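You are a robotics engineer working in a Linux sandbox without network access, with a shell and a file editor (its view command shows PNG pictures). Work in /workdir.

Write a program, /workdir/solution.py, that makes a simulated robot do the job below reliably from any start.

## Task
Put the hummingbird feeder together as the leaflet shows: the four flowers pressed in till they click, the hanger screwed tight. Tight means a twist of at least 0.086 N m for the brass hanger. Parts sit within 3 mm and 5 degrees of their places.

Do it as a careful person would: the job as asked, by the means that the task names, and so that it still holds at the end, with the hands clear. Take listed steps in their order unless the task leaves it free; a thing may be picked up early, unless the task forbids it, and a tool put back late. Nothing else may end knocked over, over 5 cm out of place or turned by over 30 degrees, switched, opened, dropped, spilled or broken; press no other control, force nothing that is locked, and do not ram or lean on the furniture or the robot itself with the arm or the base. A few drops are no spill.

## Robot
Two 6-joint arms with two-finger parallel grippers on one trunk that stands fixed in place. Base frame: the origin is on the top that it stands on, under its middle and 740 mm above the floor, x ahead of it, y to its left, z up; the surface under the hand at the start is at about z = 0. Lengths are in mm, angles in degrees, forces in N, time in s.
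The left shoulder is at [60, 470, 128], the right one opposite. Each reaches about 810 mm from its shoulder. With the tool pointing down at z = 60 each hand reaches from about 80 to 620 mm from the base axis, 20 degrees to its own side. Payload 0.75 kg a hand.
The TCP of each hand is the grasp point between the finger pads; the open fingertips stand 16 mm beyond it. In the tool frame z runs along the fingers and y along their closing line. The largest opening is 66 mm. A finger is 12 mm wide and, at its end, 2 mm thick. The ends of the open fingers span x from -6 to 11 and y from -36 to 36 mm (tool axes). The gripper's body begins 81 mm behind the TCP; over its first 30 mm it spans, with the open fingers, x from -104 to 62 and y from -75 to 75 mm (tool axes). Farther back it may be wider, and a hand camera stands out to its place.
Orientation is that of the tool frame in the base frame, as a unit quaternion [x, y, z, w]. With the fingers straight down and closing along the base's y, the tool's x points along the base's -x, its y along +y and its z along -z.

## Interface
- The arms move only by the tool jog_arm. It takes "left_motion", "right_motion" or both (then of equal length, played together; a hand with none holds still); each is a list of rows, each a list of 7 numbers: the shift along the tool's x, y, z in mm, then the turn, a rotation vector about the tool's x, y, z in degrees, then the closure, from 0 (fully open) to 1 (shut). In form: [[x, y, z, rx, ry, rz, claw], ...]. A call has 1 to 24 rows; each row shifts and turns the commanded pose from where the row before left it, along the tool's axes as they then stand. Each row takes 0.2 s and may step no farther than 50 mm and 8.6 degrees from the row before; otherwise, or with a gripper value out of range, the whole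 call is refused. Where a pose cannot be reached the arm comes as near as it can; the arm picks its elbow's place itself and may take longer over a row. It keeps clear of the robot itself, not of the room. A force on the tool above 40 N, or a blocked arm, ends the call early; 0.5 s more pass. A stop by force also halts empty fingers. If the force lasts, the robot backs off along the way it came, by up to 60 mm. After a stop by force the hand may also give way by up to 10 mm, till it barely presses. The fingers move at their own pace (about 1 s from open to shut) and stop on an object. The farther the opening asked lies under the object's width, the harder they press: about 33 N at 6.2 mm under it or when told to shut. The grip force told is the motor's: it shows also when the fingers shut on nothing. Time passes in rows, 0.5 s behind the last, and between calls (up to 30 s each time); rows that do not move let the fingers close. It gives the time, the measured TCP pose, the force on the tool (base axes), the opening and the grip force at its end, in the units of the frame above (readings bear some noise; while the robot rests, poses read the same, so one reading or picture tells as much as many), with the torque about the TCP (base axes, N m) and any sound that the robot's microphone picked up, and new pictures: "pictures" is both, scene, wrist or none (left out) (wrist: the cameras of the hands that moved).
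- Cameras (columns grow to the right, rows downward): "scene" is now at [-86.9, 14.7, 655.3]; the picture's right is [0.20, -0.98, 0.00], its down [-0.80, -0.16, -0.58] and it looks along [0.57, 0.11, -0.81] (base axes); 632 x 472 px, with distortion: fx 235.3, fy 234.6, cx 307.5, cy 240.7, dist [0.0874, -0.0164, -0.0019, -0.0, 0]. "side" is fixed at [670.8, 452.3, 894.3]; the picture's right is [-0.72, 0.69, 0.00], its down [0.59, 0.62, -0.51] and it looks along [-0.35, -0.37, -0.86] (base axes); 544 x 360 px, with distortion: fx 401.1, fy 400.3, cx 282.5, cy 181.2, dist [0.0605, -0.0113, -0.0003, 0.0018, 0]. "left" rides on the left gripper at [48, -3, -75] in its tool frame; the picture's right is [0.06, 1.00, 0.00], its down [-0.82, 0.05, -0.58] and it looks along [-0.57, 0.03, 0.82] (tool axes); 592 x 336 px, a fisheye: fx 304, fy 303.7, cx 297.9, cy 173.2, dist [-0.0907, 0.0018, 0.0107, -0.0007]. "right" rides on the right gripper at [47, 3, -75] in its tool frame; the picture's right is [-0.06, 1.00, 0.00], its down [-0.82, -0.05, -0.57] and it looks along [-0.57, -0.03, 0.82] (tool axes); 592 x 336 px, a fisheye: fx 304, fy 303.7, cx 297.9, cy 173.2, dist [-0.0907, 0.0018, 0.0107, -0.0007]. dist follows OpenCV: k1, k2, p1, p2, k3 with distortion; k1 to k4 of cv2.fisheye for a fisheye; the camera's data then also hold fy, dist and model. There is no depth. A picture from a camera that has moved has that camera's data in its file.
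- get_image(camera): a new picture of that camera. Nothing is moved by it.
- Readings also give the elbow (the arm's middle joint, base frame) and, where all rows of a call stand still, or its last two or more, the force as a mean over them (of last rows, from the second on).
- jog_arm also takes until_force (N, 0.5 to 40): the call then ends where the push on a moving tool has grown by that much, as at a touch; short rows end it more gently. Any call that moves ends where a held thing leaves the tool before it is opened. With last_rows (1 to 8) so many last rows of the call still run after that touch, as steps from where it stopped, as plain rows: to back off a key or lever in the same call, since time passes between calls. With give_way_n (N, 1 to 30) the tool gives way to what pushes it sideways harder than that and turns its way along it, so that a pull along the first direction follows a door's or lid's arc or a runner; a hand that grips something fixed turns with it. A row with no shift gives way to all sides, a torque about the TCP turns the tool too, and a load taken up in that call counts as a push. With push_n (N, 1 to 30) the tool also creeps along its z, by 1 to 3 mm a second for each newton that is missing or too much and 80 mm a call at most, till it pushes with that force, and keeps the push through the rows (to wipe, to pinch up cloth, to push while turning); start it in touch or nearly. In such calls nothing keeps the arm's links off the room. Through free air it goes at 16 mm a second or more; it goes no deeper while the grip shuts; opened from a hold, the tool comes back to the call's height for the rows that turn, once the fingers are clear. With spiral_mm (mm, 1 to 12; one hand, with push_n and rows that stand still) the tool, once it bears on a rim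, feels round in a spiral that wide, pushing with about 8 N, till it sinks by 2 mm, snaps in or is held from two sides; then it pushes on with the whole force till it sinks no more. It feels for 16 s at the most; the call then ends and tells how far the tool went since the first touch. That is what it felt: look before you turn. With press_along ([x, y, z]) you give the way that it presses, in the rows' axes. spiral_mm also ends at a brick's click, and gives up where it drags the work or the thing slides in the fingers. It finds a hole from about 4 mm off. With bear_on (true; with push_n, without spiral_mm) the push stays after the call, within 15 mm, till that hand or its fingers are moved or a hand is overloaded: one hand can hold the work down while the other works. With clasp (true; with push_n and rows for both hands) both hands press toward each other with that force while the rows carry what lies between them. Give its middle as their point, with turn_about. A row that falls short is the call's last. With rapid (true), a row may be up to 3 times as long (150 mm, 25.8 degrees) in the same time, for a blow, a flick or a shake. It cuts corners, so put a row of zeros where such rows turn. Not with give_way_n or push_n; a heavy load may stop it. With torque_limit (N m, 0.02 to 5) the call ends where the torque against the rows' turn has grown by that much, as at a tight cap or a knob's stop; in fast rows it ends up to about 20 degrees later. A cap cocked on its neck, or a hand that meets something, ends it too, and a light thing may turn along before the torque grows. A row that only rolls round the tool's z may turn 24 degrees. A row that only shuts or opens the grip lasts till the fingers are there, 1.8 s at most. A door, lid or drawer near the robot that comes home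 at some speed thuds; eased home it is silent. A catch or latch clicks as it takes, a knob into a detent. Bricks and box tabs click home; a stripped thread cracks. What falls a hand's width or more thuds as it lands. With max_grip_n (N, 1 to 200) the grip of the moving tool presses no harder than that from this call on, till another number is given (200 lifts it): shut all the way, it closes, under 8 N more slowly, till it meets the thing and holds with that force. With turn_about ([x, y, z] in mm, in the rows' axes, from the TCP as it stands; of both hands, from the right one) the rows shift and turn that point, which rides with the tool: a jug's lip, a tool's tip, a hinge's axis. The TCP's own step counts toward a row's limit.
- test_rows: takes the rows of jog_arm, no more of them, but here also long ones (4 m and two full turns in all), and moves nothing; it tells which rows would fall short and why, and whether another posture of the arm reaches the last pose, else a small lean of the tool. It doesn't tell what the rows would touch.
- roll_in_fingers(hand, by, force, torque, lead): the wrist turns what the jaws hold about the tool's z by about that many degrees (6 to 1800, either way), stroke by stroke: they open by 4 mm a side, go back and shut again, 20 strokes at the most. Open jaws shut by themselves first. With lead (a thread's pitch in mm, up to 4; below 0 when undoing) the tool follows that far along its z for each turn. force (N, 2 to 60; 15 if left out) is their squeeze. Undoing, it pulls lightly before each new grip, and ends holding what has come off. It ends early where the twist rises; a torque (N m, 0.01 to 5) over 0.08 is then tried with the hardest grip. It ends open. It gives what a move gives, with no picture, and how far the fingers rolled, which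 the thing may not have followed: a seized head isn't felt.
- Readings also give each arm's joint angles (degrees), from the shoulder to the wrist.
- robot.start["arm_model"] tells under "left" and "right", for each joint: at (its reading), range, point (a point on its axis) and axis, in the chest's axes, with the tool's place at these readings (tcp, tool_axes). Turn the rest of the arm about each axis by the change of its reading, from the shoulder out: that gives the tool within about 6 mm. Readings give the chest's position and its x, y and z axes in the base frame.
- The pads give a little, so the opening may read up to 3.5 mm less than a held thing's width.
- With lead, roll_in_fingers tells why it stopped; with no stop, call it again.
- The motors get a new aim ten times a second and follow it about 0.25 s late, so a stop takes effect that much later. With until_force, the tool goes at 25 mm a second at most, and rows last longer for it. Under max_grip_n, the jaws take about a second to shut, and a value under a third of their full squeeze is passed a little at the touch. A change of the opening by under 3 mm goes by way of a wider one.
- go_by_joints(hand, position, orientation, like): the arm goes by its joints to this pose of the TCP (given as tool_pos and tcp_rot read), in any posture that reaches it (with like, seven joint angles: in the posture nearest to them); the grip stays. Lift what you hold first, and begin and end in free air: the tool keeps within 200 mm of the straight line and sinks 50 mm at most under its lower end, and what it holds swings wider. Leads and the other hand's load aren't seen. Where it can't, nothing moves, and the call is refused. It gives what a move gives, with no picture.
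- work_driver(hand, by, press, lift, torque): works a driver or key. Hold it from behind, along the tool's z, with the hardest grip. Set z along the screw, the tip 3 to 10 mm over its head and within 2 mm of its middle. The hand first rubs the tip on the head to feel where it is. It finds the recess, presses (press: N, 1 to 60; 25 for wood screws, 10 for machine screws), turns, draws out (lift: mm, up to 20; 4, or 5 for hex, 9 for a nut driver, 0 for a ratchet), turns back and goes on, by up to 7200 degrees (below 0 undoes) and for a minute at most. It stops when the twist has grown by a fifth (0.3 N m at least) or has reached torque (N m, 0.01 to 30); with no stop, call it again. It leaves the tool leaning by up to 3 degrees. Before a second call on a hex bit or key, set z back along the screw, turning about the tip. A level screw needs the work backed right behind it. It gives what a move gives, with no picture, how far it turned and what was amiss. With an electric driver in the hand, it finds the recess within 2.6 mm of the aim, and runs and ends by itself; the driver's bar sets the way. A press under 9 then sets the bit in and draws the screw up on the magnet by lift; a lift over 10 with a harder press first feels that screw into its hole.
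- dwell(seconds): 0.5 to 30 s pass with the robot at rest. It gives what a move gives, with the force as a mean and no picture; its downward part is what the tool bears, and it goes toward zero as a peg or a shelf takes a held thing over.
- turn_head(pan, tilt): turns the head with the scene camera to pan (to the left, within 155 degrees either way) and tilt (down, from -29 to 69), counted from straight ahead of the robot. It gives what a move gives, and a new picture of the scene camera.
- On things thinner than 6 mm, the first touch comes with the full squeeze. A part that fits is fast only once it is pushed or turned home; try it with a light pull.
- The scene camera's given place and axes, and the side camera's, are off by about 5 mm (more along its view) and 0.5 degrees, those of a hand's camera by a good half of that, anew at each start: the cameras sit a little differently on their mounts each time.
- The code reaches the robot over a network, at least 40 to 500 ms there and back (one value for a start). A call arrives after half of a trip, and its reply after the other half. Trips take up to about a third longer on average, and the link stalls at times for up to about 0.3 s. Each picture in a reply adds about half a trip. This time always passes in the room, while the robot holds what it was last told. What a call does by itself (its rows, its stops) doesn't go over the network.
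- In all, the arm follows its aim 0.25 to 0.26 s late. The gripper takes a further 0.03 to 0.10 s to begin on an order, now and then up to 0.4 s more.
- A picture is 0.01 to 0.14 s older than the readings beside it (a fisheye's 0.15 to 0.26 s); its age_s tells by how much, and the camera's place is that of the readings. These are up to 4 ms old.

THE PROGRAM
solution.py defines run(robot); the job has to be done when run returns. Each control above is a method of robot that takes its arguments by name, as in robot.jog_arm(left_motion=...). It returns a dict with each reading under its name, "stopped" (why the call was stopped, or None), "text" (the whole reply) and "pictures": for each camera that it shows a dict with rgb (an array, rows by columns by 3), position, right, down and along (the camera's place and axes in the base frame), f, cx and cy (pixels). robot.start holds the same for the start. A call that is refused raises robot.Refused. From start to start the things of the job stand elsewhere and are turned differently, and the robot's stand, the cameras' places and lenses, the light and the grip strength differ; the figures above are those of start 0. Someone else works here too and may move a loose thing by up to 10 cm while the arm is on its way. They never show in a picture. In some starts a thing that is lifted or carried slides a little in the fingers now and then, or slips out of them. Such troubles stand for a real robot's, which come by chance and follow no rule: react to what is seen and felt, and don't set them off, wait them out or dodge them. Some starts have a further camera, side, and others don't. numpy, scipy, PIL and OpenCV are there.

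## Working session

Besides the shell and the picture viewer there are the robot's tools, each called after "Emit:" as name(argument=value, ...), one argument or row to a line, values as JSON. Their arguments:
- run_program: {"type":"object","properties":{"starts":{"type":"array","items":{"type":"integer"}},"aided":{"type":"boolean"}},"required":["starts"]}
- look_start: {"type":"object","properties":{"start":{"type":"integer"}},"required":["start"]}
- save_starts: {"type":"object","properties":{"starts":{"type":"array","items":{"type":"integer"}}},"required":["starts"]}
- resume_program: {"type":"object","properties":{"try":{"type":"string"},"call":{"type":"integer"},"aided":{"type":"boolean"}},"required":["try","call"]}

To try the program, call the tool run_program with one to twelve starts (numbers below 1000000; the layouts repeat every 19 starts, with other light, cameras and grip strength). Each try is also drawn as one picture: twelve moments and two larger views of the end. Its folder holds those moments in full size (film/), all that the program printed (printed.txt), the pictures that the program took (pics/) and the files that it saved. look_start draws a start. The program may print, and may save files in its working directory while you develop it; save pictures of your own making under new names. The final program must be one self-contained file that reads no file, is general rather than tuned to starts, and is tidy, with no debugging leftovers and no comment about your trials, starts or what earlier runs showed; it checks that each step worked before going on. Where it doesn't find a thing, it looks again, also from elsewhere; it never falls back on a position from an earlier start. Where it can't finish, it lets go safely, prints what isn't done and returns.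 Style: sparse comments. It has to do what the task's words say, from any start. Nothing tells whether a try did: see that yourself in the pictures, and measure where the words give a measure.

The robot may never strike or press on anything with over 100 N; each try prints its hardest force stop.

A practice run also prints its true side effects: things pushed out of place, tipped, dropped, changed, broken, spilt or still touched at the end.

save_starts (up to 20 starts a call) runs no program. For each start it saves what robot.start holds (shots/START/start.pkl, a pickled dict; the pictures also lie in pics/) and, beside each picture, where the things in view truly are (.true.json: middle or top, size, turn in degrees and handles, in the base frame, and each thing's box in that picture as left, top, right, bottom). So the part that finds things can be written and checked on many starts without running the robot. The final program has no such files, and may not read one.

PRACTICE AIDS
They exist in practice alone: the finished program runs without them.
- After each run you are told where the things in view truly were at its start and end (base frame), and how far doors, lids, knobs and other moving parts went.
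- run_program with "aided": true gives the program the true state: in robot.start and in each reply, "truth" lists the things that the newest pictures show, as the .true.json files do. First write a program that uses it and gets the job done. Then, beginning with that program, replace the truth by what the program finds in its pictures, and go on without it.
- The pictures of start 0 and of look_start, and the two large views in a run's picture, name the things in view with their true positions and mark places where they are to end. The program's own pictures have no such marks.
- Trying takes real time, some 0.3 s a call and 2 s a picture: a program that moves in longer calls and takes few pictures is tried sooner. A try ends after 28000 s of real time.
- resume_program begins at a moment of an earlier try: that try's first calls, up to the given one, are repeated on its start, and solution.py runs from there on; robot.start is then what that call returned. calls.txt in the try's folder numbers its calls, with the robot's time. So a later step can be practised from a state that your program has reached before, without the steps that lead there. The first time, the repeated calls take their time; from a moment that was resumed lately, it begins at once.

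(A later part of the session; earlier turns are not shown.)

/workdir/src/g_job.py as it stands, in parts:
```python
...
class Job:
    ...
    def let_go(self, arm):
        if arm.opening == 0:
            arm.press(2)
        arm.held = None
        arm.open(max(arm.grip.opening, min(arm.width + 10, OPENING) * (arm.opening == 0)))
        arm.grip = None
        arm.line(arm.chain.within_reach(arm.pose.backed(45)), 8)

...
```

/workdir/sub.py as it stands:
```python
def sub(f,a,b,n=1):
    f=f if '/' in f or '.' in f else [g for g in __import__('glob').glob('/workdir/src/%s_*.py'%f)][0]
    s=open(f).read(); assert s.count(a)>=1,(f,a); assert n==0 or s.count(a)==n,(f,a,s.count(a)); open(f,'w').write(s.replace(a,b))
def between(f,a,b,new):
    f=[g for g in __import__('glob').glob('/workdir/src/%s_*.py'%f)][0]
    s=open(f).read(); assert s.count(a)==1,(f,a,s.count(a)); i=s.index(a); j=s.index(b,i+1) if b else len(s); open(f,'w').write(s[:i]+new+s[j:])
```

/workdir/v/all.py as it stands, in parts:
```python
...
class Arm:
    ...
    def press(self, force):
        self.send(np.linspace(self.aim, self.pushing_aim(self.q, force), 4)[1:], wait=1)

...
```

```bash
cd /workdir && awk '/advance hanger/{f=1} f' runs/019_start3025/notes.txt | grep -v -E "locate|check_hold|travel" | cut -c1-200 | head -120
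```

```text
[251 412s p104] advance hanger
[251 412s p104]  survey hanger
[254 423s p105]  basin_spot -> [220.   0.   0.] 0.00 0.00
[254 423s p105]  plan -> 1 (grip35 -50) <190.0 -300.0 0.0 y90 t0.0> <181.9 -291.9 40.0 y-45 t130.0> False
[254 423s p105]  reach_for right hanger<330.0 -387.2 11.9 y-8 t95.8> grip35 <324.5 -427.8 19.3 y-98 t134.2>
[257 431s p106]   line -> right <322.1 -442.6 37.0 y-98 t134.2> err [-0.1 -0.4 -1.2 -0.3  0.3 -0.2] F [ 1.8 -1.8  3.3]
[259 434s p107]   line -> right <324.2 -426.0 20.8 y-98 t134.2> err [-0.1 -0.2 -0.6  0.   0.1 -0.1] F [-1.  -3.9  7.7]
[260 434s p108]  close_on right hanger<329.2 -385.4 13.6 y-8 t95.8>
[261 436s p108]   open -> right 0 3.50
[261 436s p108]  lift right
[262 437s p108]   line -> right <325.6 -426.2 40.0 y-98 t134.1> err [-1.4  1.5 -1.2 -0.1 -0.   0.3] F [ 0.1  0.2 -4.3]
[263 437s p109]   SETBACK the hanger has left the fingers
[263 437s p109] recover left
[263 437s p109] recover right
[263 437s p109]  forget hanger<329.8 -384.2 0.0 y-8 t0.0>
[263 437s p109]  let_go right
[264 439s p109]    >> stopped in row 1 (right hand): the held thing left the tool; the commanded pose is now the measured one
[264 439s p109]    SETBACK the right arm stopped: stopped in row 1 (right hand): the held thing left the tool; the commanded pose is now the measured one
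[264 439s p109] advance hanger
[264 439s p109]  survey hanger
[267 446s p110]   inspect [ 333. -405.   12.] (flower hanger)
[270 454s p111]    recognise -> [ 333. -405.   12.] (p111 hanger fit<334.8 -401.0 10.6 y-13 t96.0> 0.80/32)
[270 454s p111]    register -> hanger<334.8 -401.0 10.6 y-13 t96.0> (true [ 322. -434.    7.] -13.00 96 (-7.00 21.00) err [ 3.4 -6.1 -0.7])
[271 454s p112]   SETBACK the hanger has left the fingers
[271 454s p112] recover left
[271 454s p112] recover right
[271 454s p112]  forget hanger<325.8 -466.0 0.0 y-92 t0.0>
[271 454s p112]  let_go right
[272 459s p112]   press -> right 2 <301.3 -465.9 225.6 y178 t178.8> F [1.4 0.4 1. ] 4
[273 460s p112]   open -> right 30 29.90
[274 462s p112]   line -> right <300.6 -466.6 270.5 y178 t178.8> err [-0.4  0.6 -0.5 -0.   0.1  0.1] F [-4.1  0.6 -4.1]
[274 462s p112] advance hanger
[274 462s p112]  survey hanger
[278 473s p113]  basin_spot -> [220.   0.   0.] 0.00 0.00
[278 473s p113]  plan -> 1 (grip35 -50) <190.0 -300.0 0.0 y90 t0.0> <180.1 -294.3 40.0 y-30 t130.0> False
[278 473s p113]  reach_for right hanger<334.8 -401.0 10.6 y-13 t96.0> grip35 <325.2 -440.8 17.8 y-104 t134.0>
[281 481s p114]   line -> right <321.4 -445.7 36.4 y-103 t134.0> err [-0.7 -1.3  0.8 -0.1 -0.1 -0.2] F [-0.2 -0.7  2.9]
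[283 484s p115]   line -> right <324.9 -430.0 20.8 y-103 t134.0> err [-0.2 -0.7 -0.5 -0.2 -0.  -0.2] F [ 0.9 -2.2  3. ]
[284 484s p116]  close_on right hanger<333.8 -390.1 13.8 y-13 t96.0>
[285 485s p116]   open -> right 0 3.90
[285 485s p116]  lift right
[286 487s p116]   line -> right <324.5 -430.1 40.1 y-103 t133.9> err [-1.4  0.7 -1.4  0.2  0.2  0.2] F [-0.1  0.1 -5.2]
[287 487s p117]  plan -> 1 (grip35 -50) <190.0 -300.0 0.0 y90 t0.0> <181.9 -291.9 40.0 y-45 t130.0> False
[287 487s p117]  set_down right <190.0 -300.0 0.0 y90 t0.0> <181.9 -291.9 40.0 y-45 t130.0>
[291 498s p118]   line -> right <182.1 -292.3 46.3 y-45 t130.1> err [-0.6  0.7 -0.9  0.1  0.3  0.3] F [-0.2  2.2  2. ]
[292 500s p118]   line -> right <182.1 -292.3 38.3 y-44 t130.1> err [ 0.8  0.8  3.4 -0.2 -0.5  0.1] F [-2.2  2.6 12.7]
[292 500s p118]   let_go right
[293 501s p118]    press -> right 2 <182.8 -291.6 41.6 y-44 t129.7> F [1.8 2.3 3.5] 4
[294 503s p118]    open -> right 30 29.80
[295 505s p118]    line -> right <156.9 -266.9 68.8 y-45 t130.4> err [-0.7 -0.7 -0.6 -0.  -0.1 -0.1] F [ 1.3 -0.9 -4.2]
[295 505s p118]   forget hanger<191.2 -299.3 0.0 y48 t0.0>
[295 505s p118] advance hanger
[295 505s p118]  survey hanger
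[297 512s p119]   inspect [ 189. -300.   12.] (flower hanger)
[299 517s p120]    recognise -> [ 189. -297.   12.] (p120 hanger fit<189.6 -296.5 -0.2 y45 t0.8> 1.00/112)
[299 517s p120]    register -> hanger<189.6 -296.5 -0.2 y45 t0.8> (true [ 186. -299.   42.] 45.00 0 (0.00 83.00) err [ 3.1  2.8 -1.7])
[299 517s p120]  basin_spot -> [220.   0.   0.] 0.00 0.00
[299 517s p120]  plan -> 1 (grip66 0) <223.3 0.1 70.3 y0 t0.0> <223.3 0.1 132.3 y-105 t180.0> True
[299 517s p120]  reach_for right hanger<189.6 -296.5 -0.2 y45 t0.8> grip66 <188.8 -296.0 61.8 y-135 t180.0>
[302 524s p121]   line -> right <188.2 -298.9 84.0 y-135 t180.0> err [-0.5  0.6 -0.7 -0.3  0.2  0.3] F [0.2 1.5 2.8]
[304 527s p122]   line -> right <187.7 -299.0 62.0 y-135 t180.0> err [ 1.4  0.9 -0.4  0.1  0.1 -0.3] F [-0.8  1.4  2.7]
[306 528s p123]   line -> right <187.9 -298.7 62.0 y-134 t180.0> err [ 0.5 -0.2 -0.8 -0.1  0.2 -0.3] F [ 2.8  3.7 -1.6]
[306 528s p123]  close_on right hanger<188.7 -299.1 -0.0 y46 t0.8>
[307 530s p123]   open -> right 0 4.70
[307 530s p123]  lift right
[308 532s p123]   line -> right <188.0 -298.9 81.2 y-135 t179.7> err [-0.2  0.1 -0.4 -0.4  0.1  0.2] F [-0.4 -0.6 -4. ]
[309 532s p124]  plan -> 1 (grip66 0) <223.3 0.1 70.3 y0 t0.0> <223.3 0.1 132.3 y-120 t180.0> True
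[309 532s p124]  mount right <223.3 0.1 70.3 y0 t0.0> <223.3 0.1 132.3 y-120 t180.0>
[311 540s p124]   enter right <-0.0 0.0 57.9 y-104 t0.0>
[311 540s p124]    line_up right <-0.0 0.0 57.9 y-104 t0.0>
[313 540s p126]     measure -> hanger<223.2 2.0 99.2 y60 t0.6> cover<223.4 1.3 19.6 y103 t0.0> rel <0.7 0.1 79.6 y-43 t0.6> (true [224.  -1. 140.] 60.00 1 (99.00 182.00) err [-0.9  2.5 -0.3]) (true [2
[314 543s p126]     line -> right <223.7 0.4 143.7 y-120 t179.4> err [ 0.   0.3  2.2  0.1  0.  -0. ] F [0.6 0.7 2.5]
[316 543s p128]     measure -> hanger<223.6 1.5 84.8 y60 t0.1> cover<223.2 1.2 19.6 y104 t0.0> rel <0.2 -0.5 65.2 y-43 t0.1> (true [225.  -1. 126.] 60.00 0 (84.00 167.00) err [-1.4  2.4 -0.7]) (true [
[317 546s p128]    dip -> right 13.76 [ -0.9  -1.4 -10.5] F [-0.5 -3.7  7.1]
[319 546s p130]    measure -> hanger<222.9 0.6 74.4 y60 t1.1> cover<224.5 -0.7 19.6 y103 t0.0> rel <1.6 1.3 54.8 y-43 t1.1> (true [224.  -1. 116.] 60.00 0 (74.00 157.00) err [-0.8  2.3 -1.1]) (true [2
[319 546s p130]   screw right hanger<222.9 0.6 74.4 y60 t1.1>
[320 552s p130]    stroke right hanger<222.9 0.6 74.4 y60 t1.1>
[321 554s p130]     tw 37.17 0.11 [223.3   0.7 135.4] F [ 1.3  2.6 10.4] 4.70
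[322 556s p130]     tw 67.06 0.08 [223.3   0.7 135.3] F [-0.5 -0.1  8.2] 4.70
[323 557s p130]     tw 96.81 0.11 [223.3   0.7 135.2] F [ 0.1  3.1 10.8] 4.70
[324 559s p130]     tw 127.22 0.10 [223.3   0.3 134.8] F [ 1.   4.6 11.9] 4.70
[325 561s p130]     tw 149.03 0.11 [223.3   0.3 134.8] F [ 1.2  4.9 11.8] 4.70
[326 562s p130]     tw 149.04 -0.07 [222.8  -0.7 134.8] F [ 0.1  3.8 -1.3] 4.70
[326 562s p130]    press -> right 2 <222.8 -0.7 134.8 y99 t178.8> F [ 0.1  3.8 -1.3] 4
[327 564s p130]    open -> right 50 50.20
[329 567s p131]    follow_feeder -> hanger<224.7 -3.0 73.7 y-81 t0.0> (true [224.  -2. 115.] -82.00 0 (74.00 157.00) err [ 0.7 -1.  -0.8])
[330 569s p131]    line -> right <224.7 -3.0 135.7 y-82 t180.0> err [ 1.8  0.   1.7  0.1 -0.2  0. ] F [-3.3 -9.5 -3.1]
[331 570s p131]    line -> right <224.7 -3.0 135.7 y-82 t180.0> err [ 0.5 -0.2 -0.1  0.1 -0.1  0. ] F [3.3 6.2 1.6]
[331 570s p131]    close_on right hanger<224.7 -3.0 73.7 y-81 t0.0>
[332 572s p131]     open -> right 0 4.90
[332 572s p131]    stroke right hanger<224.7 -3.0 73.7 y-81 t0.0>
[333 574s p131]     tw -0.76 0.10 [222.6  -4.6 135.5] F [-1.9 -4.   6.2] 4.90
[334 576s p131]     tw 29.39 0.11 [220.7  -3.5 135.5] F [-1.2 -3.3  6.6] 4.90
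[335 578s p131]     tw 59.33 0.13 [219.9  -2.2 135.1] F [ 0.7 -0.2  7. ] 4.90
[336 580s p131]     tw 89.66 0.11 [220.1  -1.5 135.1] F [0.6 4.3 9.1] 4.90
[337 582s p131]     tw 119.56 0.16 [221.1  -1.1 135. ] F [1.6 0.7 8.5] 4.90
[338 583s p131]     tw 149.49 0.08 [222.8  -1.3 135.1] F [ 2.5  3.9 11.2] 4.90
[339 585s p131]     tw 149.43 0.02 [222.6  -1.6 135. ] F [ 0.2 -1.2 -0.9] 4.90
[339 585s p131]    press -> right 2 <222.6 -1.6 135.0 y99 t179.7> F [ 0.2 -1.2 -0.9] 4
[340 586s p131]    open -> right 50 50.10
[342 590s p132]    follow_feeder -> hanger<225.0 -7.9 73.0 y99 t0.0> (true [224.  -7. 115.] 98.00 0 (73.00 156.00) err [ 1.  -0.9 -1.5])
[343 592s p132]    line -> right <225.0 -7.9 135.0 y-82 t180.0> err [-2.3  0.3 -0.6 -0.4 -0.  -0. ] F [2.7 8.4 0.9]
[344 593s p132]    line -> right <225.0 -7.9 135.0 y-82 t180.0> err [ 0.2 -0.1  0.3  0.1  0.  -0. ] F [3.2 8.9 0. ]
[344 593s p132]    close_on right hanger<225.0 -7.9 73.0 y99 t0.0>
[345 595s p132]     open -> right 0 4.90
[345 595s p132]    stroke right hanger<225.0 -7.9 73.0 y99 t0.0>
[346 597s p132]     tw -1.00 0.11 [223.7  -8.7 134.9] F [ 2.2  3.7 12.9] 4.90
[347 599s p132]     tw 29.18 0.12 [222.7  -8.  135.1] F [ 1.1  4.2 11.3] 4.90
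[348 600s p132]     tw 58.94 0.09 [222.3  -7.2 134.7] F [-3.  -3.7  6.1] 4.90
[349 602s p132]     tw 89.14 0.09 [222.4  -6.9 134.6] F [-0.7 -0.6  7.3] 4.90
[350 604s p132]     tw 119.12 0.08 [222.9  -6.6 134.7] F [-0.5 -0.9  6.9] 4.90
[351 606s p132]     tw 149.05 0.10 [223.8  -6.8 134.5] F [-1.4 -4.9  6. ] 4.90
[352 608s p132]     tw 149.12 -0.01 [223.6  -7.  134.5] F [0.6 2.4 1.1] 4.90
[352 608s p132]    press -> right 2 <223.6 -7.0 134.5 y99 t179.9> F [0.6 2.4 1.1] 4
[353 609s p132]    open -> right 50 50.50
[355 612s p133]    follow_feeder -> hanger<226.0 -11.6 72.1 y-81 t0.0> (true [225. -11. 114.] -81.00 0 (73.00 156.00) err [ 1.  -0.6 -1.4])
[356 614s p133]    line -> right <226.0 -11.6 134.1 y-81 t180.0> err [ 1.7  0.3 -0.3 -0.  -0.   0.1] F [ 3.6 10.2  0.8]
[357 616s p133]    line -> right <226.0 -11.6 134.1 y-81 t180.0> err [ 1.7 -0.2  1.   0.2 -0.1 -0.2] F [3.8 9.2 0.6]
[358 617s p133]    line -> right <226.0 -11.6 134.1 y-81 t180.0> err [ 1.3 -1.   0.7 -0.1  0.  -0.2] F [1.6 0.7 2.3]
[358 617s p133]    close_on right hanger<226.0 -11.6 72.1 y-81 t0.0>
```

```bash
cd /workdir && python show.py runs/019_start3025 107-109 115-117; grep -E "^\[2(5[5-9]|6[0-4]) " runs/019_start3025/notes.txt | cut -c1-200; grep -i -E "slid|slip|drop|fell" runs/019_start3025/printed.txt runs/019_start3025/*.txt | head
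```

```text
[255 429s p105]   travel -> right <318.8 -470.4 61.1 y-98 t134.2> err [-1.7  0.1 -0.   0.   0.3  0.1] [ -31.1    4.2  134.2   43.2   72.1 -141.5]
[256 429s p106]   locate -> p106 hanger fit<329.8 -386.3 14.1 y-8 t95.5> 0.86/153
[257 431s p106]   line -> right <322.1 -442.6 37.0 y-98 t134.2> err [-0.1 -0.4 -1.2 -0.3  0.3 -0.2] F [ 1.8 -1.8  3.3]
[258 431s p107]   locate -> p107 hanger fit<329.6 -385.4 13.5 y-8 t95.8> 0.95/211
[259 434s p107]   line -> right <324.2 -426.0 20.8 y-98 t134.2> err [-0.1 -0.2 -0.6  0.   0.1 -0.1] F [-1.  -3.9  7.7]
[260 434s p108]   locate -> p108 hanger fit<329.2 -385.4 13.6 y-8 t95.8> 0.92/240
[260 434s p108]  close_on right hanger<329.2 -385.4 13.6 y-8 t95.8>
[261 436s p108]   open -> right 0 3.50
[261 436s p108]  lift right
[262 437s p108]   line -> right <325.6 -426.2 40.0 y-98 t134.1> err [-1.4  1.5 -1.2 -0.1 -0.   0.3] F [ 0.1  0.2 -4.3]
[263 437s p109]   SETBACK the hanger has left the fingers
[263 437s p109] recover left
[263 437s p109] recover right
[263 437s p109]  forget hanger<329.8 -384.2 0.0 y-8 t0.0>
[263 437s p109]  let_go right
[264 439s p109]    >> stopped in row 1 (right hand): the held thing left the tool; the commanded pose is now the measured one
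[264 439s p109]    SETBACK the right arm stopped: stopped in row 1 (right hand): the held thing left the tool; the commanded pose is now the measured one
[264 439s p109] advance hanger
[264 439s p109]  survey hanger
```

View /workdir/v/s.png

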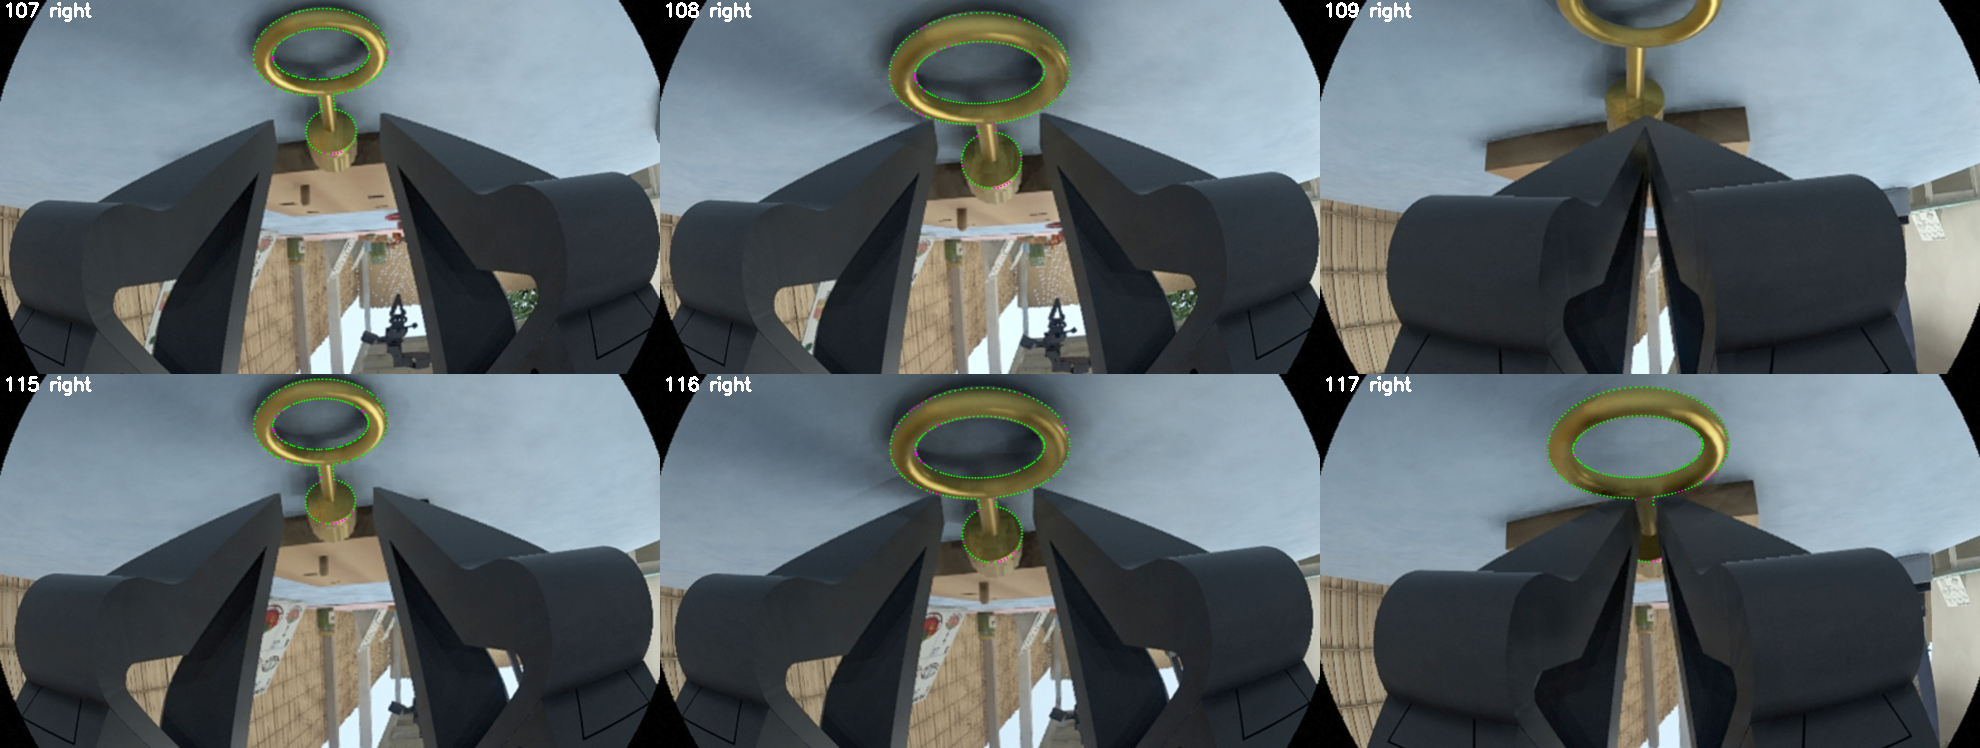

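```bash
cd /workdir && grep -B14 -A16 "SETBACK" runs/019_start3020/notes.txt | cut -c1-200; echo ------; grep -B14 -A12 "SETBACK" runs/019_start3015/notes.txt | cut -c1-200
```

```text
[251 373s p102]  reach_for left cup<35.2 245.5 1.7 y-5 t0.4> grip15 <35.1 242.5 25.7 y85 t180.0>
[252 377s p102]   travel -> left <35.1 242.5 85.7 y85 t180.0> err [-0.3  0.1 -0.  -0.1  0.1  0.3] [-95.8 -17.9 137.   -2.1  61.   -1.1]
[253 377s p103]   locate -> p103 ant guard cup fit<35.1 244.7 2.5 y-6 t0.5> 0.97/238
[254 379s p103]   line -> left <34.9 241.8 48.5 y85 t180.0> err [-0.2 -0.3  0.7 -0.2 -0.3 -0.3] F [ 1.3 -0.2  3.1]
[255 379s p104]   locate -> p104 ant guard cup fit<35.0 244.2 2.0 y-6 t1.1> 0.80/255
[256 381s p104]   line -> left <34.8 241.5 26.0 y85 t180.0> err [ 0.9 -1.  -0.4 -0.1 -0.3 -0.1] F [-0.8 -0.6  2. ]
[257 381s p105]   locate -> p105 ant guard cup fit<35.2 244.3 1.9 y-8 t0.6> 0.65/259
[257 381s p105]  close_on left cup<35.2 244.3 1.9 y-8 t0.6>
[258 383s p105]   open -> left 0 45.00
[258 383s p105]  lift left
[259 385s p105]   line -> left <35.6 240.0 45.2 y85 t179.8> err [0.2 2.2 0.3 0.2 0.2 0.1] F [-0.7  1.7 -2.9]
[260 385s p106]  check_hold -> p106 ant guard cup fit<36.2 246.4 21.8 y-7 t0.8> 0.63/197 in hand <4.2 -0.1 23.7 y91 t179.3> w 45.00
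[260 385s p106]  plan -> 0 (grip15 0) <209.5 -30.3 48.3 y0 t0.0> <211.0 -32.9 72.3 y120 t180.0> True
[260 385s p106]  mount left <209.5 -30.3 48.3 y0 t0.0> <211.0 -32.9 72.3 y120 t180.0>
[260 385s p106]    SETBACK no clear way for the left arm
[260 385s p106] recover left
[260 385s p106]  lift left
[261 387s p106]   line -> left <35.9 242.3 65.5 y85 t179.9> err [ 0.3 -0.4  0.1 -0.1 -0.  -0. ] F [-0.3  0.4 -3.7]
[261 387s p106] recover right
[261 387s p106] advance ant guard cup
[261 387s p106]  survey ant guard cup
[262 391s p106]   travel -> left <300.0 469.9 228.0 y180 t180.0> err [ 2.9 -0.9  1.2 -0.1 -0.1 -0.2] [  0.3 -22.5 112.2  -2.1  90.4   0.2]
[264 392s p108]  check_hold -> p108 ant guard cup fit<298.7 468.9 206.5 y90 t0.7> 0.63/200 in hand <4.3 -0.1 22.7 y90 t179.5> w 44.70
[264 392s p108]  plan -> 0 (grip15 0) <209.5 -30.3 48.3 y0 t0.0> <211.6 -32.4 72.3 y135 t180.0> True
[264 392s p108]  mount left <209.5 -30.3 48.3 y0 t0.0> <211.6 -32.4 72.3 y135 t180.0>
[265 398s p108]   travel -> left <212.7 -33.4 118.2 y135 t179.5> err [-3.3  0.8 -1.7 -0.   0.1 -0.6] [-72.9  36.1  57.   -2.2  87.6 -27.6]
[266 401s p108]   travel -> right <123.9 -164.2 177.4 y-124 t150.0> err [-2.  -0.5  3.6  0.  -0.1  0.1] [ 89.  -24.  128.  -21.9  52.7  39. ]
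[266 401s p108]   enter left <0.0 0.0 57.9 y14 t0.0>
[266 401s p108]    line_up left <0.0 0.0 57.9 y14 t0.0>
[268 401s p110]      check_hold -> p109 ant guard cup fit<206.3 -29.7 94.3 y44 t0.4> 0.64/202 in hand <4.6 -0.1 22.4 y91 t179.8> w 44.70
[268 401s p110]      locate -> p109 cover fit<209.6 -30.6 19.9 y-16 t1.2> 0.97/270
------
[231 392s p93]     locate -> p93 flower fit<270.6 4.2 22.1 y161 t1.1> 0.74/34
[231 392s p93]    measure -> flower<268.8 7.4 24.2 y155 t1.8> cover<221.5 6.0 19.6 y0 t0.0> rel <47.4 1.0 4.6 y155 t1.8> (true [266.   4.  35.] -43.00 0 (23.00 47.00) err [2.5 3.4 1.5]) (true [218.   
[231 392s p93] advance flower
[231 392s p93]  survey flower
[232 397s p93]   travel -> left <300.0 469.9 228.0 y180 t180.0> err [-0.4  2.6  1.   0.  -0.2  0.4] [ -0.1 -22.6 112.6   0.7  89.4  -0.6]
[233 402s p93]   travel -> right <300.0 -470.1 228.0 y180 t180.0> err [1.7 1.9 1.1 0.6 0.3 0.3] [  1.1 -21.4 111.5  -4.4  92.5   0. ]
[234 403s p94]  basin_spot -> [220.  10.   0.] 1.06 0.00
[234 403s p94]  plan -> 0 (grip22 -15) <173.6 5.6 23.0 y0 t0.0> <177.9 3.1 51.5 y150 t165.0> True
[234 403s p94]  reach_for left flower<539.8 76.8 -0.8 y24 t0.4> grip22 <535.3 78.6 27.7 y-21 t165.0>
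[236 413s p94]   travel -> left <520.8 84.1 85.6 y-21 t165.0> err [-2.8 -2.4 13.1 -0.8 -0.5  0.1] [-42.8  43.5  49.5   6.1  71.8 157. ]
[237 413s p95]   locate -> p95 flower fit<539.3 76.1 2.4 y25 t0.4> 1.00/71
[238 416s p95]   line -> left <529.5 80.0 52.1 y-21 t165.0> err [-0.8 -0.2 -2.8  0.1  0.   0.1] F [-6.8  5.6  0.4]
[239 416s p96]   locate -> p96 flower fit<539.3 76.1 2.4 y25 t0.4> 0.00/0
[239 416s p96]   forget flower<539.3 76.1 2.4 y25 t0.4>
[239 416s p96]   SETBACK the flower is not where it was
[239 416s p96] recover left
[239 416s p96]  let_go left
[240 417s p96]   open -> left 46 46.10
[241 420s p96]   line -> left <517.9 83.8 92.7 y-21 t165.0> err [ 0.4  0.1 -3.7  0.2  0.2 -0.3] F [ 2.7 -1.5 -2.7]
[241 420s p96] recover right
[241 420s p96] advance flower
[241 420s p96]  survey flower
[243 427s p96]   travel -> left <300.0 469.9 228.0 y180 t180.0> err [ 0.7 -0.7 -4.3  0.2 -0.1 -0. ] [ -1.1 -22.3 113.4   0.9  88.4  -1.2]
[244 429s p97]   inspect [468. 111.  12.] (flower hanger)
[245 433s p97]    travel -> left <409.4 165.3 146.6 y139 t170.0> err [-1.7  1.1 -0.3 -0.   0.3 -0.3] [-41.7  14.8  87.    0.3  68.   -0.1]
[246 433s p98]    recognise -> [462. 117.  16.] (p98 flower fit<482.7 106.7 5.9 y-160 t74.8> 0.96/50)
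[246 433s p98]    register -> flower<482.7 106.7 5.9 y-160 t74.8> (true [468. 110.  11.] -114.00 74 (-9.00 31.00) err [ 4.   2.2 -2.5])
```

```bash
cd /workdir && python - <<'EOF'
from sub import *
sub('g',"""        if arm.opening == 0:
            arm.press(2)
        arm.held = None
""","""        arm.held = None
        if arm.opening == 0:
            arm.press(2)
""")
EOF
wc -l mock.py; grep -n -E "snap|heard|click|def |argv" mock.py | cut -c1-220
```

```text
147 mock.py
7:    def __init__(s,n,slip=0,shove=0):
25:    def reply(s,stopped=None,text='',heard=None):
26:        r=dict(stopped=stopped,text=text,clock=s.clock,heard=heard); s.calls+=1
30:    def picture(s,h):
36:        def px(X): return np.int32(np.clip(v.project(X)*2+.5,-4000,4000)*8)
37:        def poly(X,c):
43:        def key(t): return (t not in s.on[:2] and not (t.kind in (BASIN,COVER) and t.pose.p[2]<5), t.kind is not BASIN, t.pose.p[2]>40, -norm(t.pose.p-v.pose.p))
44:        def shape(S,P,c):
59:    def get_image(s,camera): s.clock+=.4; return dict(pictures={camera:s.picture(camera)})
60:    def turn_head(s,pan,tilt): s.clock+=1; return dict(s.reply(),pictures={'scene':s.picture('scene')})
61:    def go_by_joints(s,hand,position,orientation,like):
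63:    def put(s,t,P):
67:    def mouth(s,t):
71:    def step(s,a,aim):
73:        a.q=aim-a.play-a.chain.sag(aim)*1.1; a.force=0; t=a.held; heard=None; a.wob=getattr(a,'wob',np.zeros(6))
88:            if k is FLOWER and inside and a.force>6 and t not in s.on: s.on.append(t); heard='snap'
95:                if norm(e[:2])<7 and e[2]<-3: u.pose=upright(u.pose.p*LEVEL+23*UP,u.pose.yaw); s.on.append(u); heard='snap'
100:        return heard
101:    def drop(s,a,tumble=False):
112:    def jog_arm(s,left_motion=None,right_motion=None):
113:        a=s.A['left' if left_motion else 'right']; rows=np.array(left_motion or right_motion); heard=None; json.dumps(left_motion or right_motion)
131:            heard=s.step(a,aim) or heard
141:        return s.reply(heard=heard)
144:    slip,shove=float(sys.argv[1]),int(sys.argv[2])
145:    for n in map(int,sys.argv[3:]):
```

```bash
cd /workdir && sed -n '1,29p;63,147p' mock.py
```

```text
# dev: crude kinematic stand-in for the robot, to shake out the job's logic
from dev import *
import os
COL={BASIN:(190,50,50),COVER:(170,35,35),FLOWER:(215,180,50),CUP:(30,100,50),HANGER:(160,130,55)}
class Mock:
    class Refused(Exception): pass
    def __init__(s,n,slip=0,shove=0):
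        s.rng=np.random.default_rng(n); st=pickle.load(open('shots/%d/start.pkl'%(n%19),'rb')); s.st=st; s.slip,s.shove=slip,shove
        T=json.load(open(glob.glob('shots/%d/pics/*scene.true.json'%(n%19))[0]))['things']; s.things=[]; s.leaf=Pose([690,200,0],turn(UP,-90)); s.clock=0; s.calls=s.npics=0
        for t in T:
            nm=t['name'].split()[-1]; c=np.array(t['centre'])*LEVEL
            if nm=='board': s.board=upright(c,t['yaw'])
            elif nm=='leaflet': s.leaf=upright(c,t['yaw'])
            elif nm in KINDS:
                k=KINDS[nm]; tilt=min(k.tilts,key=lambda x:abs(x-t['tilt'])); s.things.append(Thing(k,k.resting(c+(16 if t['foot_top_z'][0]>10 else 0)*UP,tilt,t['yaw']-(79 if 0<tilt<90 else 90))))
        s.basin=[t for t in s.things if t.kind is BASIN][0]; s.on=[s.basin]; s.turned=0
        s.A={}
        for h in ('left','right'):
            a=Arm.__new__(Arm); a.side=h; a.chain=Chain(st['arm_model'][h],np.array(st['chest position'])); a.read(st)
            a.mount=a.chain.pose(a.q).inv()*View(st['pictures'][h]).pose; a.bias=s.rng.normal(size=6)*BIAS_SPREAD*.8; a.aim=a.q+a.chain.sag(a.q)*1.1; a.cmd=a.chain.pose(a.aim); a.play=np.zeros(6); a.held=None; a.opening=66; a.twist=0; a.force=0
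            a.cam=a.mount.moved(np.r_[s.rng.normal(size=3)*1.5,s.rng.normal(size=3)*.003]); s.A[h]=a
        s.room=Room(list(s.A.values())); s.room.board=s.board; s.room.loose=s.things
        L=s.leaf.inv()(lattice(XS,YS,0)); s.room.tall=np.float32(norm(excess(abs(L[:,:2]),np.array([210,96])))).reshape(len(XS),len(YS))+8
        s.start=dict(s.reply(),arm_model=st['arm_model'],pictures={h:s.picture(h) for h in s.A}); s.start['chest position']=st['chest position']; s.bad=set()
    def reply(s,stopped=None,text='',heard=None):
        r=dict(stopped=stopped,text=text,clock=s.clock,heard=heard); s.calls+=1
        for h,a in s.A.items():
            P=a.chain.pose(a.q); r.update({h+'_tool_pos':P.p.round(1),h+'_tcp_rot':Rotation.from_matrix(P.R).as_quat().round(3),h+'_joint angles':np.insert(a.q,2,0).round(1),h+'_grip_width':a.width,h+'_torque':np.array([0,0,a.twist+s.rng.normal()*.03]),h+'_wrist_force':np.array([0,0,a.force])})
        return r
    def put(s,t,P):
        D=P*t.pose.inv()
        for u in (s.on[1:] if t is s.basin else []): u.pose=D*u.pose
        t.pose=P
    def mouth(s,t):
        k=t.kind
        if k is BASIN or (k is FLOWER and len(s.on)<2): return None,0
        pts=s.on[1].pose(PORTS) if k is FLOWER else s.basin.pose.p[None]; d=norm((pts-t.pose.p)*LEVEL); return pts[np.argmin(d)]*LEVEL,d.min()
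    def step(s,a,aim):
        a.play=np.clip(a.play+aim-a.aim,-a.chain.band(aim)*1.15,a.chain.band(aim)*1.15); moved=abs(aim-a.aim)>1e-3; a.aim=aim
        a.q=aim-a.play-a.chain.sag(aim)*1.1; a.force=0; t=a.held; heard=None; a.wob=getattr(a,'wob',np.zeros(6))
        if moved.any(): a.wob=np.where(moved,s.rng.normal(size=6)*.04,a.wob); a.wob[4]=s.rng.normal()*.15
        a.q=a.q+a.wob
        if t:
            old=t.pose; s.put(t,a.pose*a.in_hand); m,d=s.mouth(t); k=t.kind; shift=np.zeros(3); inside=t in s.on[1:] or (m is not None and norm((old.p-m)*LEVEL)<3 and old.p[2]<k.mouth-.3)
            low=t.pose(k.shape.points)[:,2].min(); floor=t.pose.p[2]-low
            if m is not None and (d<14 or inside):
                if inside or d<(2.4 if k is FLOWER else 1.0):
                    floor=k.seat if k is not HANGER else max(70.3,74.3-s.turned/400)
                    if t.pose.p[2]<k.mouth-.3: shift=(m-t.pose.p)*LEVEL
                else: floor=k.mouth
            shift[2]=max(-9*(t in s.on[1:] and k in (HANGER,FLOWER)),floor-t.pose.p[2]); ax=[0,1,2] if shift[:2].any() and shift[2] else [0,1] if shift[:2].any() else [2]
            if shift.any():
                Jp=a.chain.jacobian(a.q+a.bias,t.pose.p)[ax]; F=np.zeros(3); F[ax]=np.linalg.solve(Jp/STIFFNESS@Jp.T,shift[ax]); a.force=F[2]
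                a.q=a.q+F[ax]@Jp/STIFFNESS; s.put(t,a.pose*a.in_hand)
            if k is FLOWER and inside and a.force>6 and t not in s.on: s.on.append(t); heard='snap'
            if k is HANGER and inside:
                s.turned=max(0,s.turned-wrap(t.pose.yaw-old.yaw)); a.twist=.08+np.clip((s.turned-1600)*.0085,0,.25)
                if s.turned>100 and t not in s.on: s.on.append(t)
        for u in s.things:
            if not t and 0<a.opening<12 and u.kind is FLOWER and u not in s.on and len(s.on)>1 and s.mouth(u)[1]<2 and u.pose.p[2]<26:
                e=a.pose([3.7,0,16])-u.pose(23*UP)
                if norm(e[:2])<7 and e[2]<-3: u.pose=upright(u.pose.p*LEVEL+23*UP,u.pose.yaw); s.on.append(u); heard='snap'
        o=hand_balls(a.width); s.room.loose=[u for u in s.things if u is not t and not (t is s.basin and u in s.on) and not (norm(u.pose(u.kind.grips[0].height*UP)-a.pose.p)<45 and a.opening>0 and u.kind in (HANGER,BASIN,COVER,CUP))]
        if t and not (m is not None and (d<14 or inside)): o=np.vstack([o,balls(a.in_hand(lathe(*t.kind.outline,n=16)),-1)])
        g=np.r_[s.room.gaps(a.pose,o),s.room.gap_to_partner(a,a.pose,o)]; names=['table','leaflet','board','pole']+['base']*4+[u.kind.name for u in s.room.loose]+['partner']
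        if g.min()<-2 and (names[np.argmin(g)],s.calls//5) not in s.bad: s.bad.add((names[np.argmin(g)],s.calls//5)); print('   TOUCH',s.calls,a.side,names[np.argmin(g)],g.min().round(1),a.pose.p,t and t.kind.name)
        return heard
    def drop(s,a,tumble=False):
        a.play=np.clip(a.aim-a.chain.sag(a.aim)*1.1-a.q,-a.chain.band(a.aim)*1.15,a.chain.band(a.aim)*1.15); t,a.held=a.held,None; k=t.kind; m,d=s.mouth(t); P=t.pose
        if m is not None and d<2 and P.p[2]<k.mouth-1:
            t.pose=upright(m+(P.p[2] if k is HANGER else k.seat+(2 if k is FLOWER and t not in s.on else 0))*UP,P.yaw)
            if k in (COVER,CUP) and t not in s.on: s.on.append(t)
            return
        c=P(k.shape.middle)*LEVEL; tilt=0 if P.tilt<10 or len(k.tilts)==1 else 180 if P.tilt>125 and 180 in k.tilts else k.tilts[1]
        if tumble and len(k.tilts)>1: tilt=s.rng.choice(k.tilts); c=c+s.rng.normal(size=3)*LEVEL*20
        else: print('   put',k.name,'tilt %.0f low %.1f'%(P.tilt,P(k.shape.points)[:,2].min()),c)
        z=16 if s.room.from_board(c[None])[0]<0 else 32 if len(s.on)>1 and k is not BASIN and norm(c-s.basin.pose.p)<75 else 0
        s.put(t,k.resting(c+z*UP,tilt,(s.rng.random()*360 if tumble else heading(P.axis)) if tilt%180 else P.yaw-90))
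    def jog_arm(s,left_motion=None,right_motion=None):
        a=s.A['left' if left_motion else 'right']; rows=np.array(left_motion or right_motion); heard=None; json.dumps(left_motion or right_motion)
        assert 1<=len(rows)<=24 and (norm(rows[:,:3])<=50).all() and ((norm(rows[:,3:6])<=8.6)|((abs(rows[:,:5]).max(1)==0)&(abs(rows[:,5])<=24))).all() and 0<=rows[0,6]<=1,rows
        s.clock+=.8+.2*len(rows)
        for r in rows:
            o=66*(1-r[6])
            if o==0 and a.opening>0:
                a.width=0
                for t in sorted(s.things,key=lambda t:-t.kind.grips[0].width):
                    for g in t.kind.grips:
                        e=a.pose.inv()(t.pose(g.height*UP))-g.pinch; ax=(a.pose.inv()*t.pose).axis; lean=np.degrees(np.arctan2(-ax[0],-ax[2]))
                        if not a.held and abs(e[0])<4.5 and abs(e[1])<8 and abs(e[2])<4 and min(abs(wrap(lean-l)) for gg,l in t.kind.holds if gg is g)<8:
                            a.held=t; a.width=g.width; a.in_hand=(a.pose.inv()*t.pose).shifted(-e*EY)
                            if not (t.kind is HANGER and s.turned): print('   grasp',a.side,t.kind.name,e,'lean %.0f world %.0f'%(lean,angle(a.pose.axis,-UP)),'q',a.q.round())
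            elif o>0:
                if a.held: s.drop(a)
                a.width=o
            a.opening=o; a.cmd=a.cmd*Pose(r[:3],exp(np.radians(r[3:6]))); aim=a.chain.joints(a.cmd,a.aim[5])
            if not ((aim>a.chain.low-[0,0,2.9,0,0,0])&(aim<a.chain.high)).all(): a.cmd=a.chain.pose(a.aim); print('   LIMIT',aim); return s.reply(text='out of reach')
            heard=s.step(a,aim) or heard
            if a.held and a.held not in s.on[1:] and a.force==0 and r[:6].any() and s.rng.random()<s.slip:
                if s.rng.random()<.4: print('   SLIP OUT',a.held.kind.name); s.drop(a,True); a.width=0; return s.reply(stopped='the held thing left the tool')
                print('   SLIDE'); P=Pose([3,0,8]); a.in_hand=P*Pose(s.rng.normal(size=3)*[1.5,0,1.5],turn(EY,s.rng.normal()*6))*P.inv()*a.in_hand
            if s.shove and not a.held:
                for t in s.things:
                    if t not in s.on[1:] and 70<norm(t.pose.p-a.pose.p)<150 and s.rng.random()<.01:
                        for _ in range(30):
                            d=turn(UP,s.rng.random()*360)@EX*70; s.room.loose=[u for u in s.things if u is not t and not (t is s.basin and u in s.on)]
                            if s.room.gaps(Pose(t.pose.p*LEVEL+d),balls(-200*UP,t.kind.radius))[1:].min()>10 and t.pose.p[2]<10: print('   SHOVE',t.kind.name); s.put(t,t.pose.shifted(d)); s.shove-=1; break
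        return s.reply(heard=heard)
if __name__=='__main__':
    import dev; exec(open('exp/logger.py').read(),dev.__dict__)
    slip,shove=float(sys.argv[1]),int(sys.argv[2])
    for n in map(int,sys.argv[3:]):
        t0=time.time(); print('== start',n); m=Mock(n,slip,shove); os.makedirs('v/m%d'%n,exist_ok=True); J=dev.run(m,open('v/m%d/notes.txt'%n,'w')); dev.LOG[0].save('v/m%d/log.pkl'%n)
        print('== end',n,'on',len(m.on),'turned %.0f'%m.turned,'clock %.0f calls %d pics %d real %.0f'%(m.clock,m.calls,m.npics,time.time()-t0),'bias err',max(abs(a.bias-m.A[a.side].bias).max() for a in J.arms).round(2),flush=True)
```

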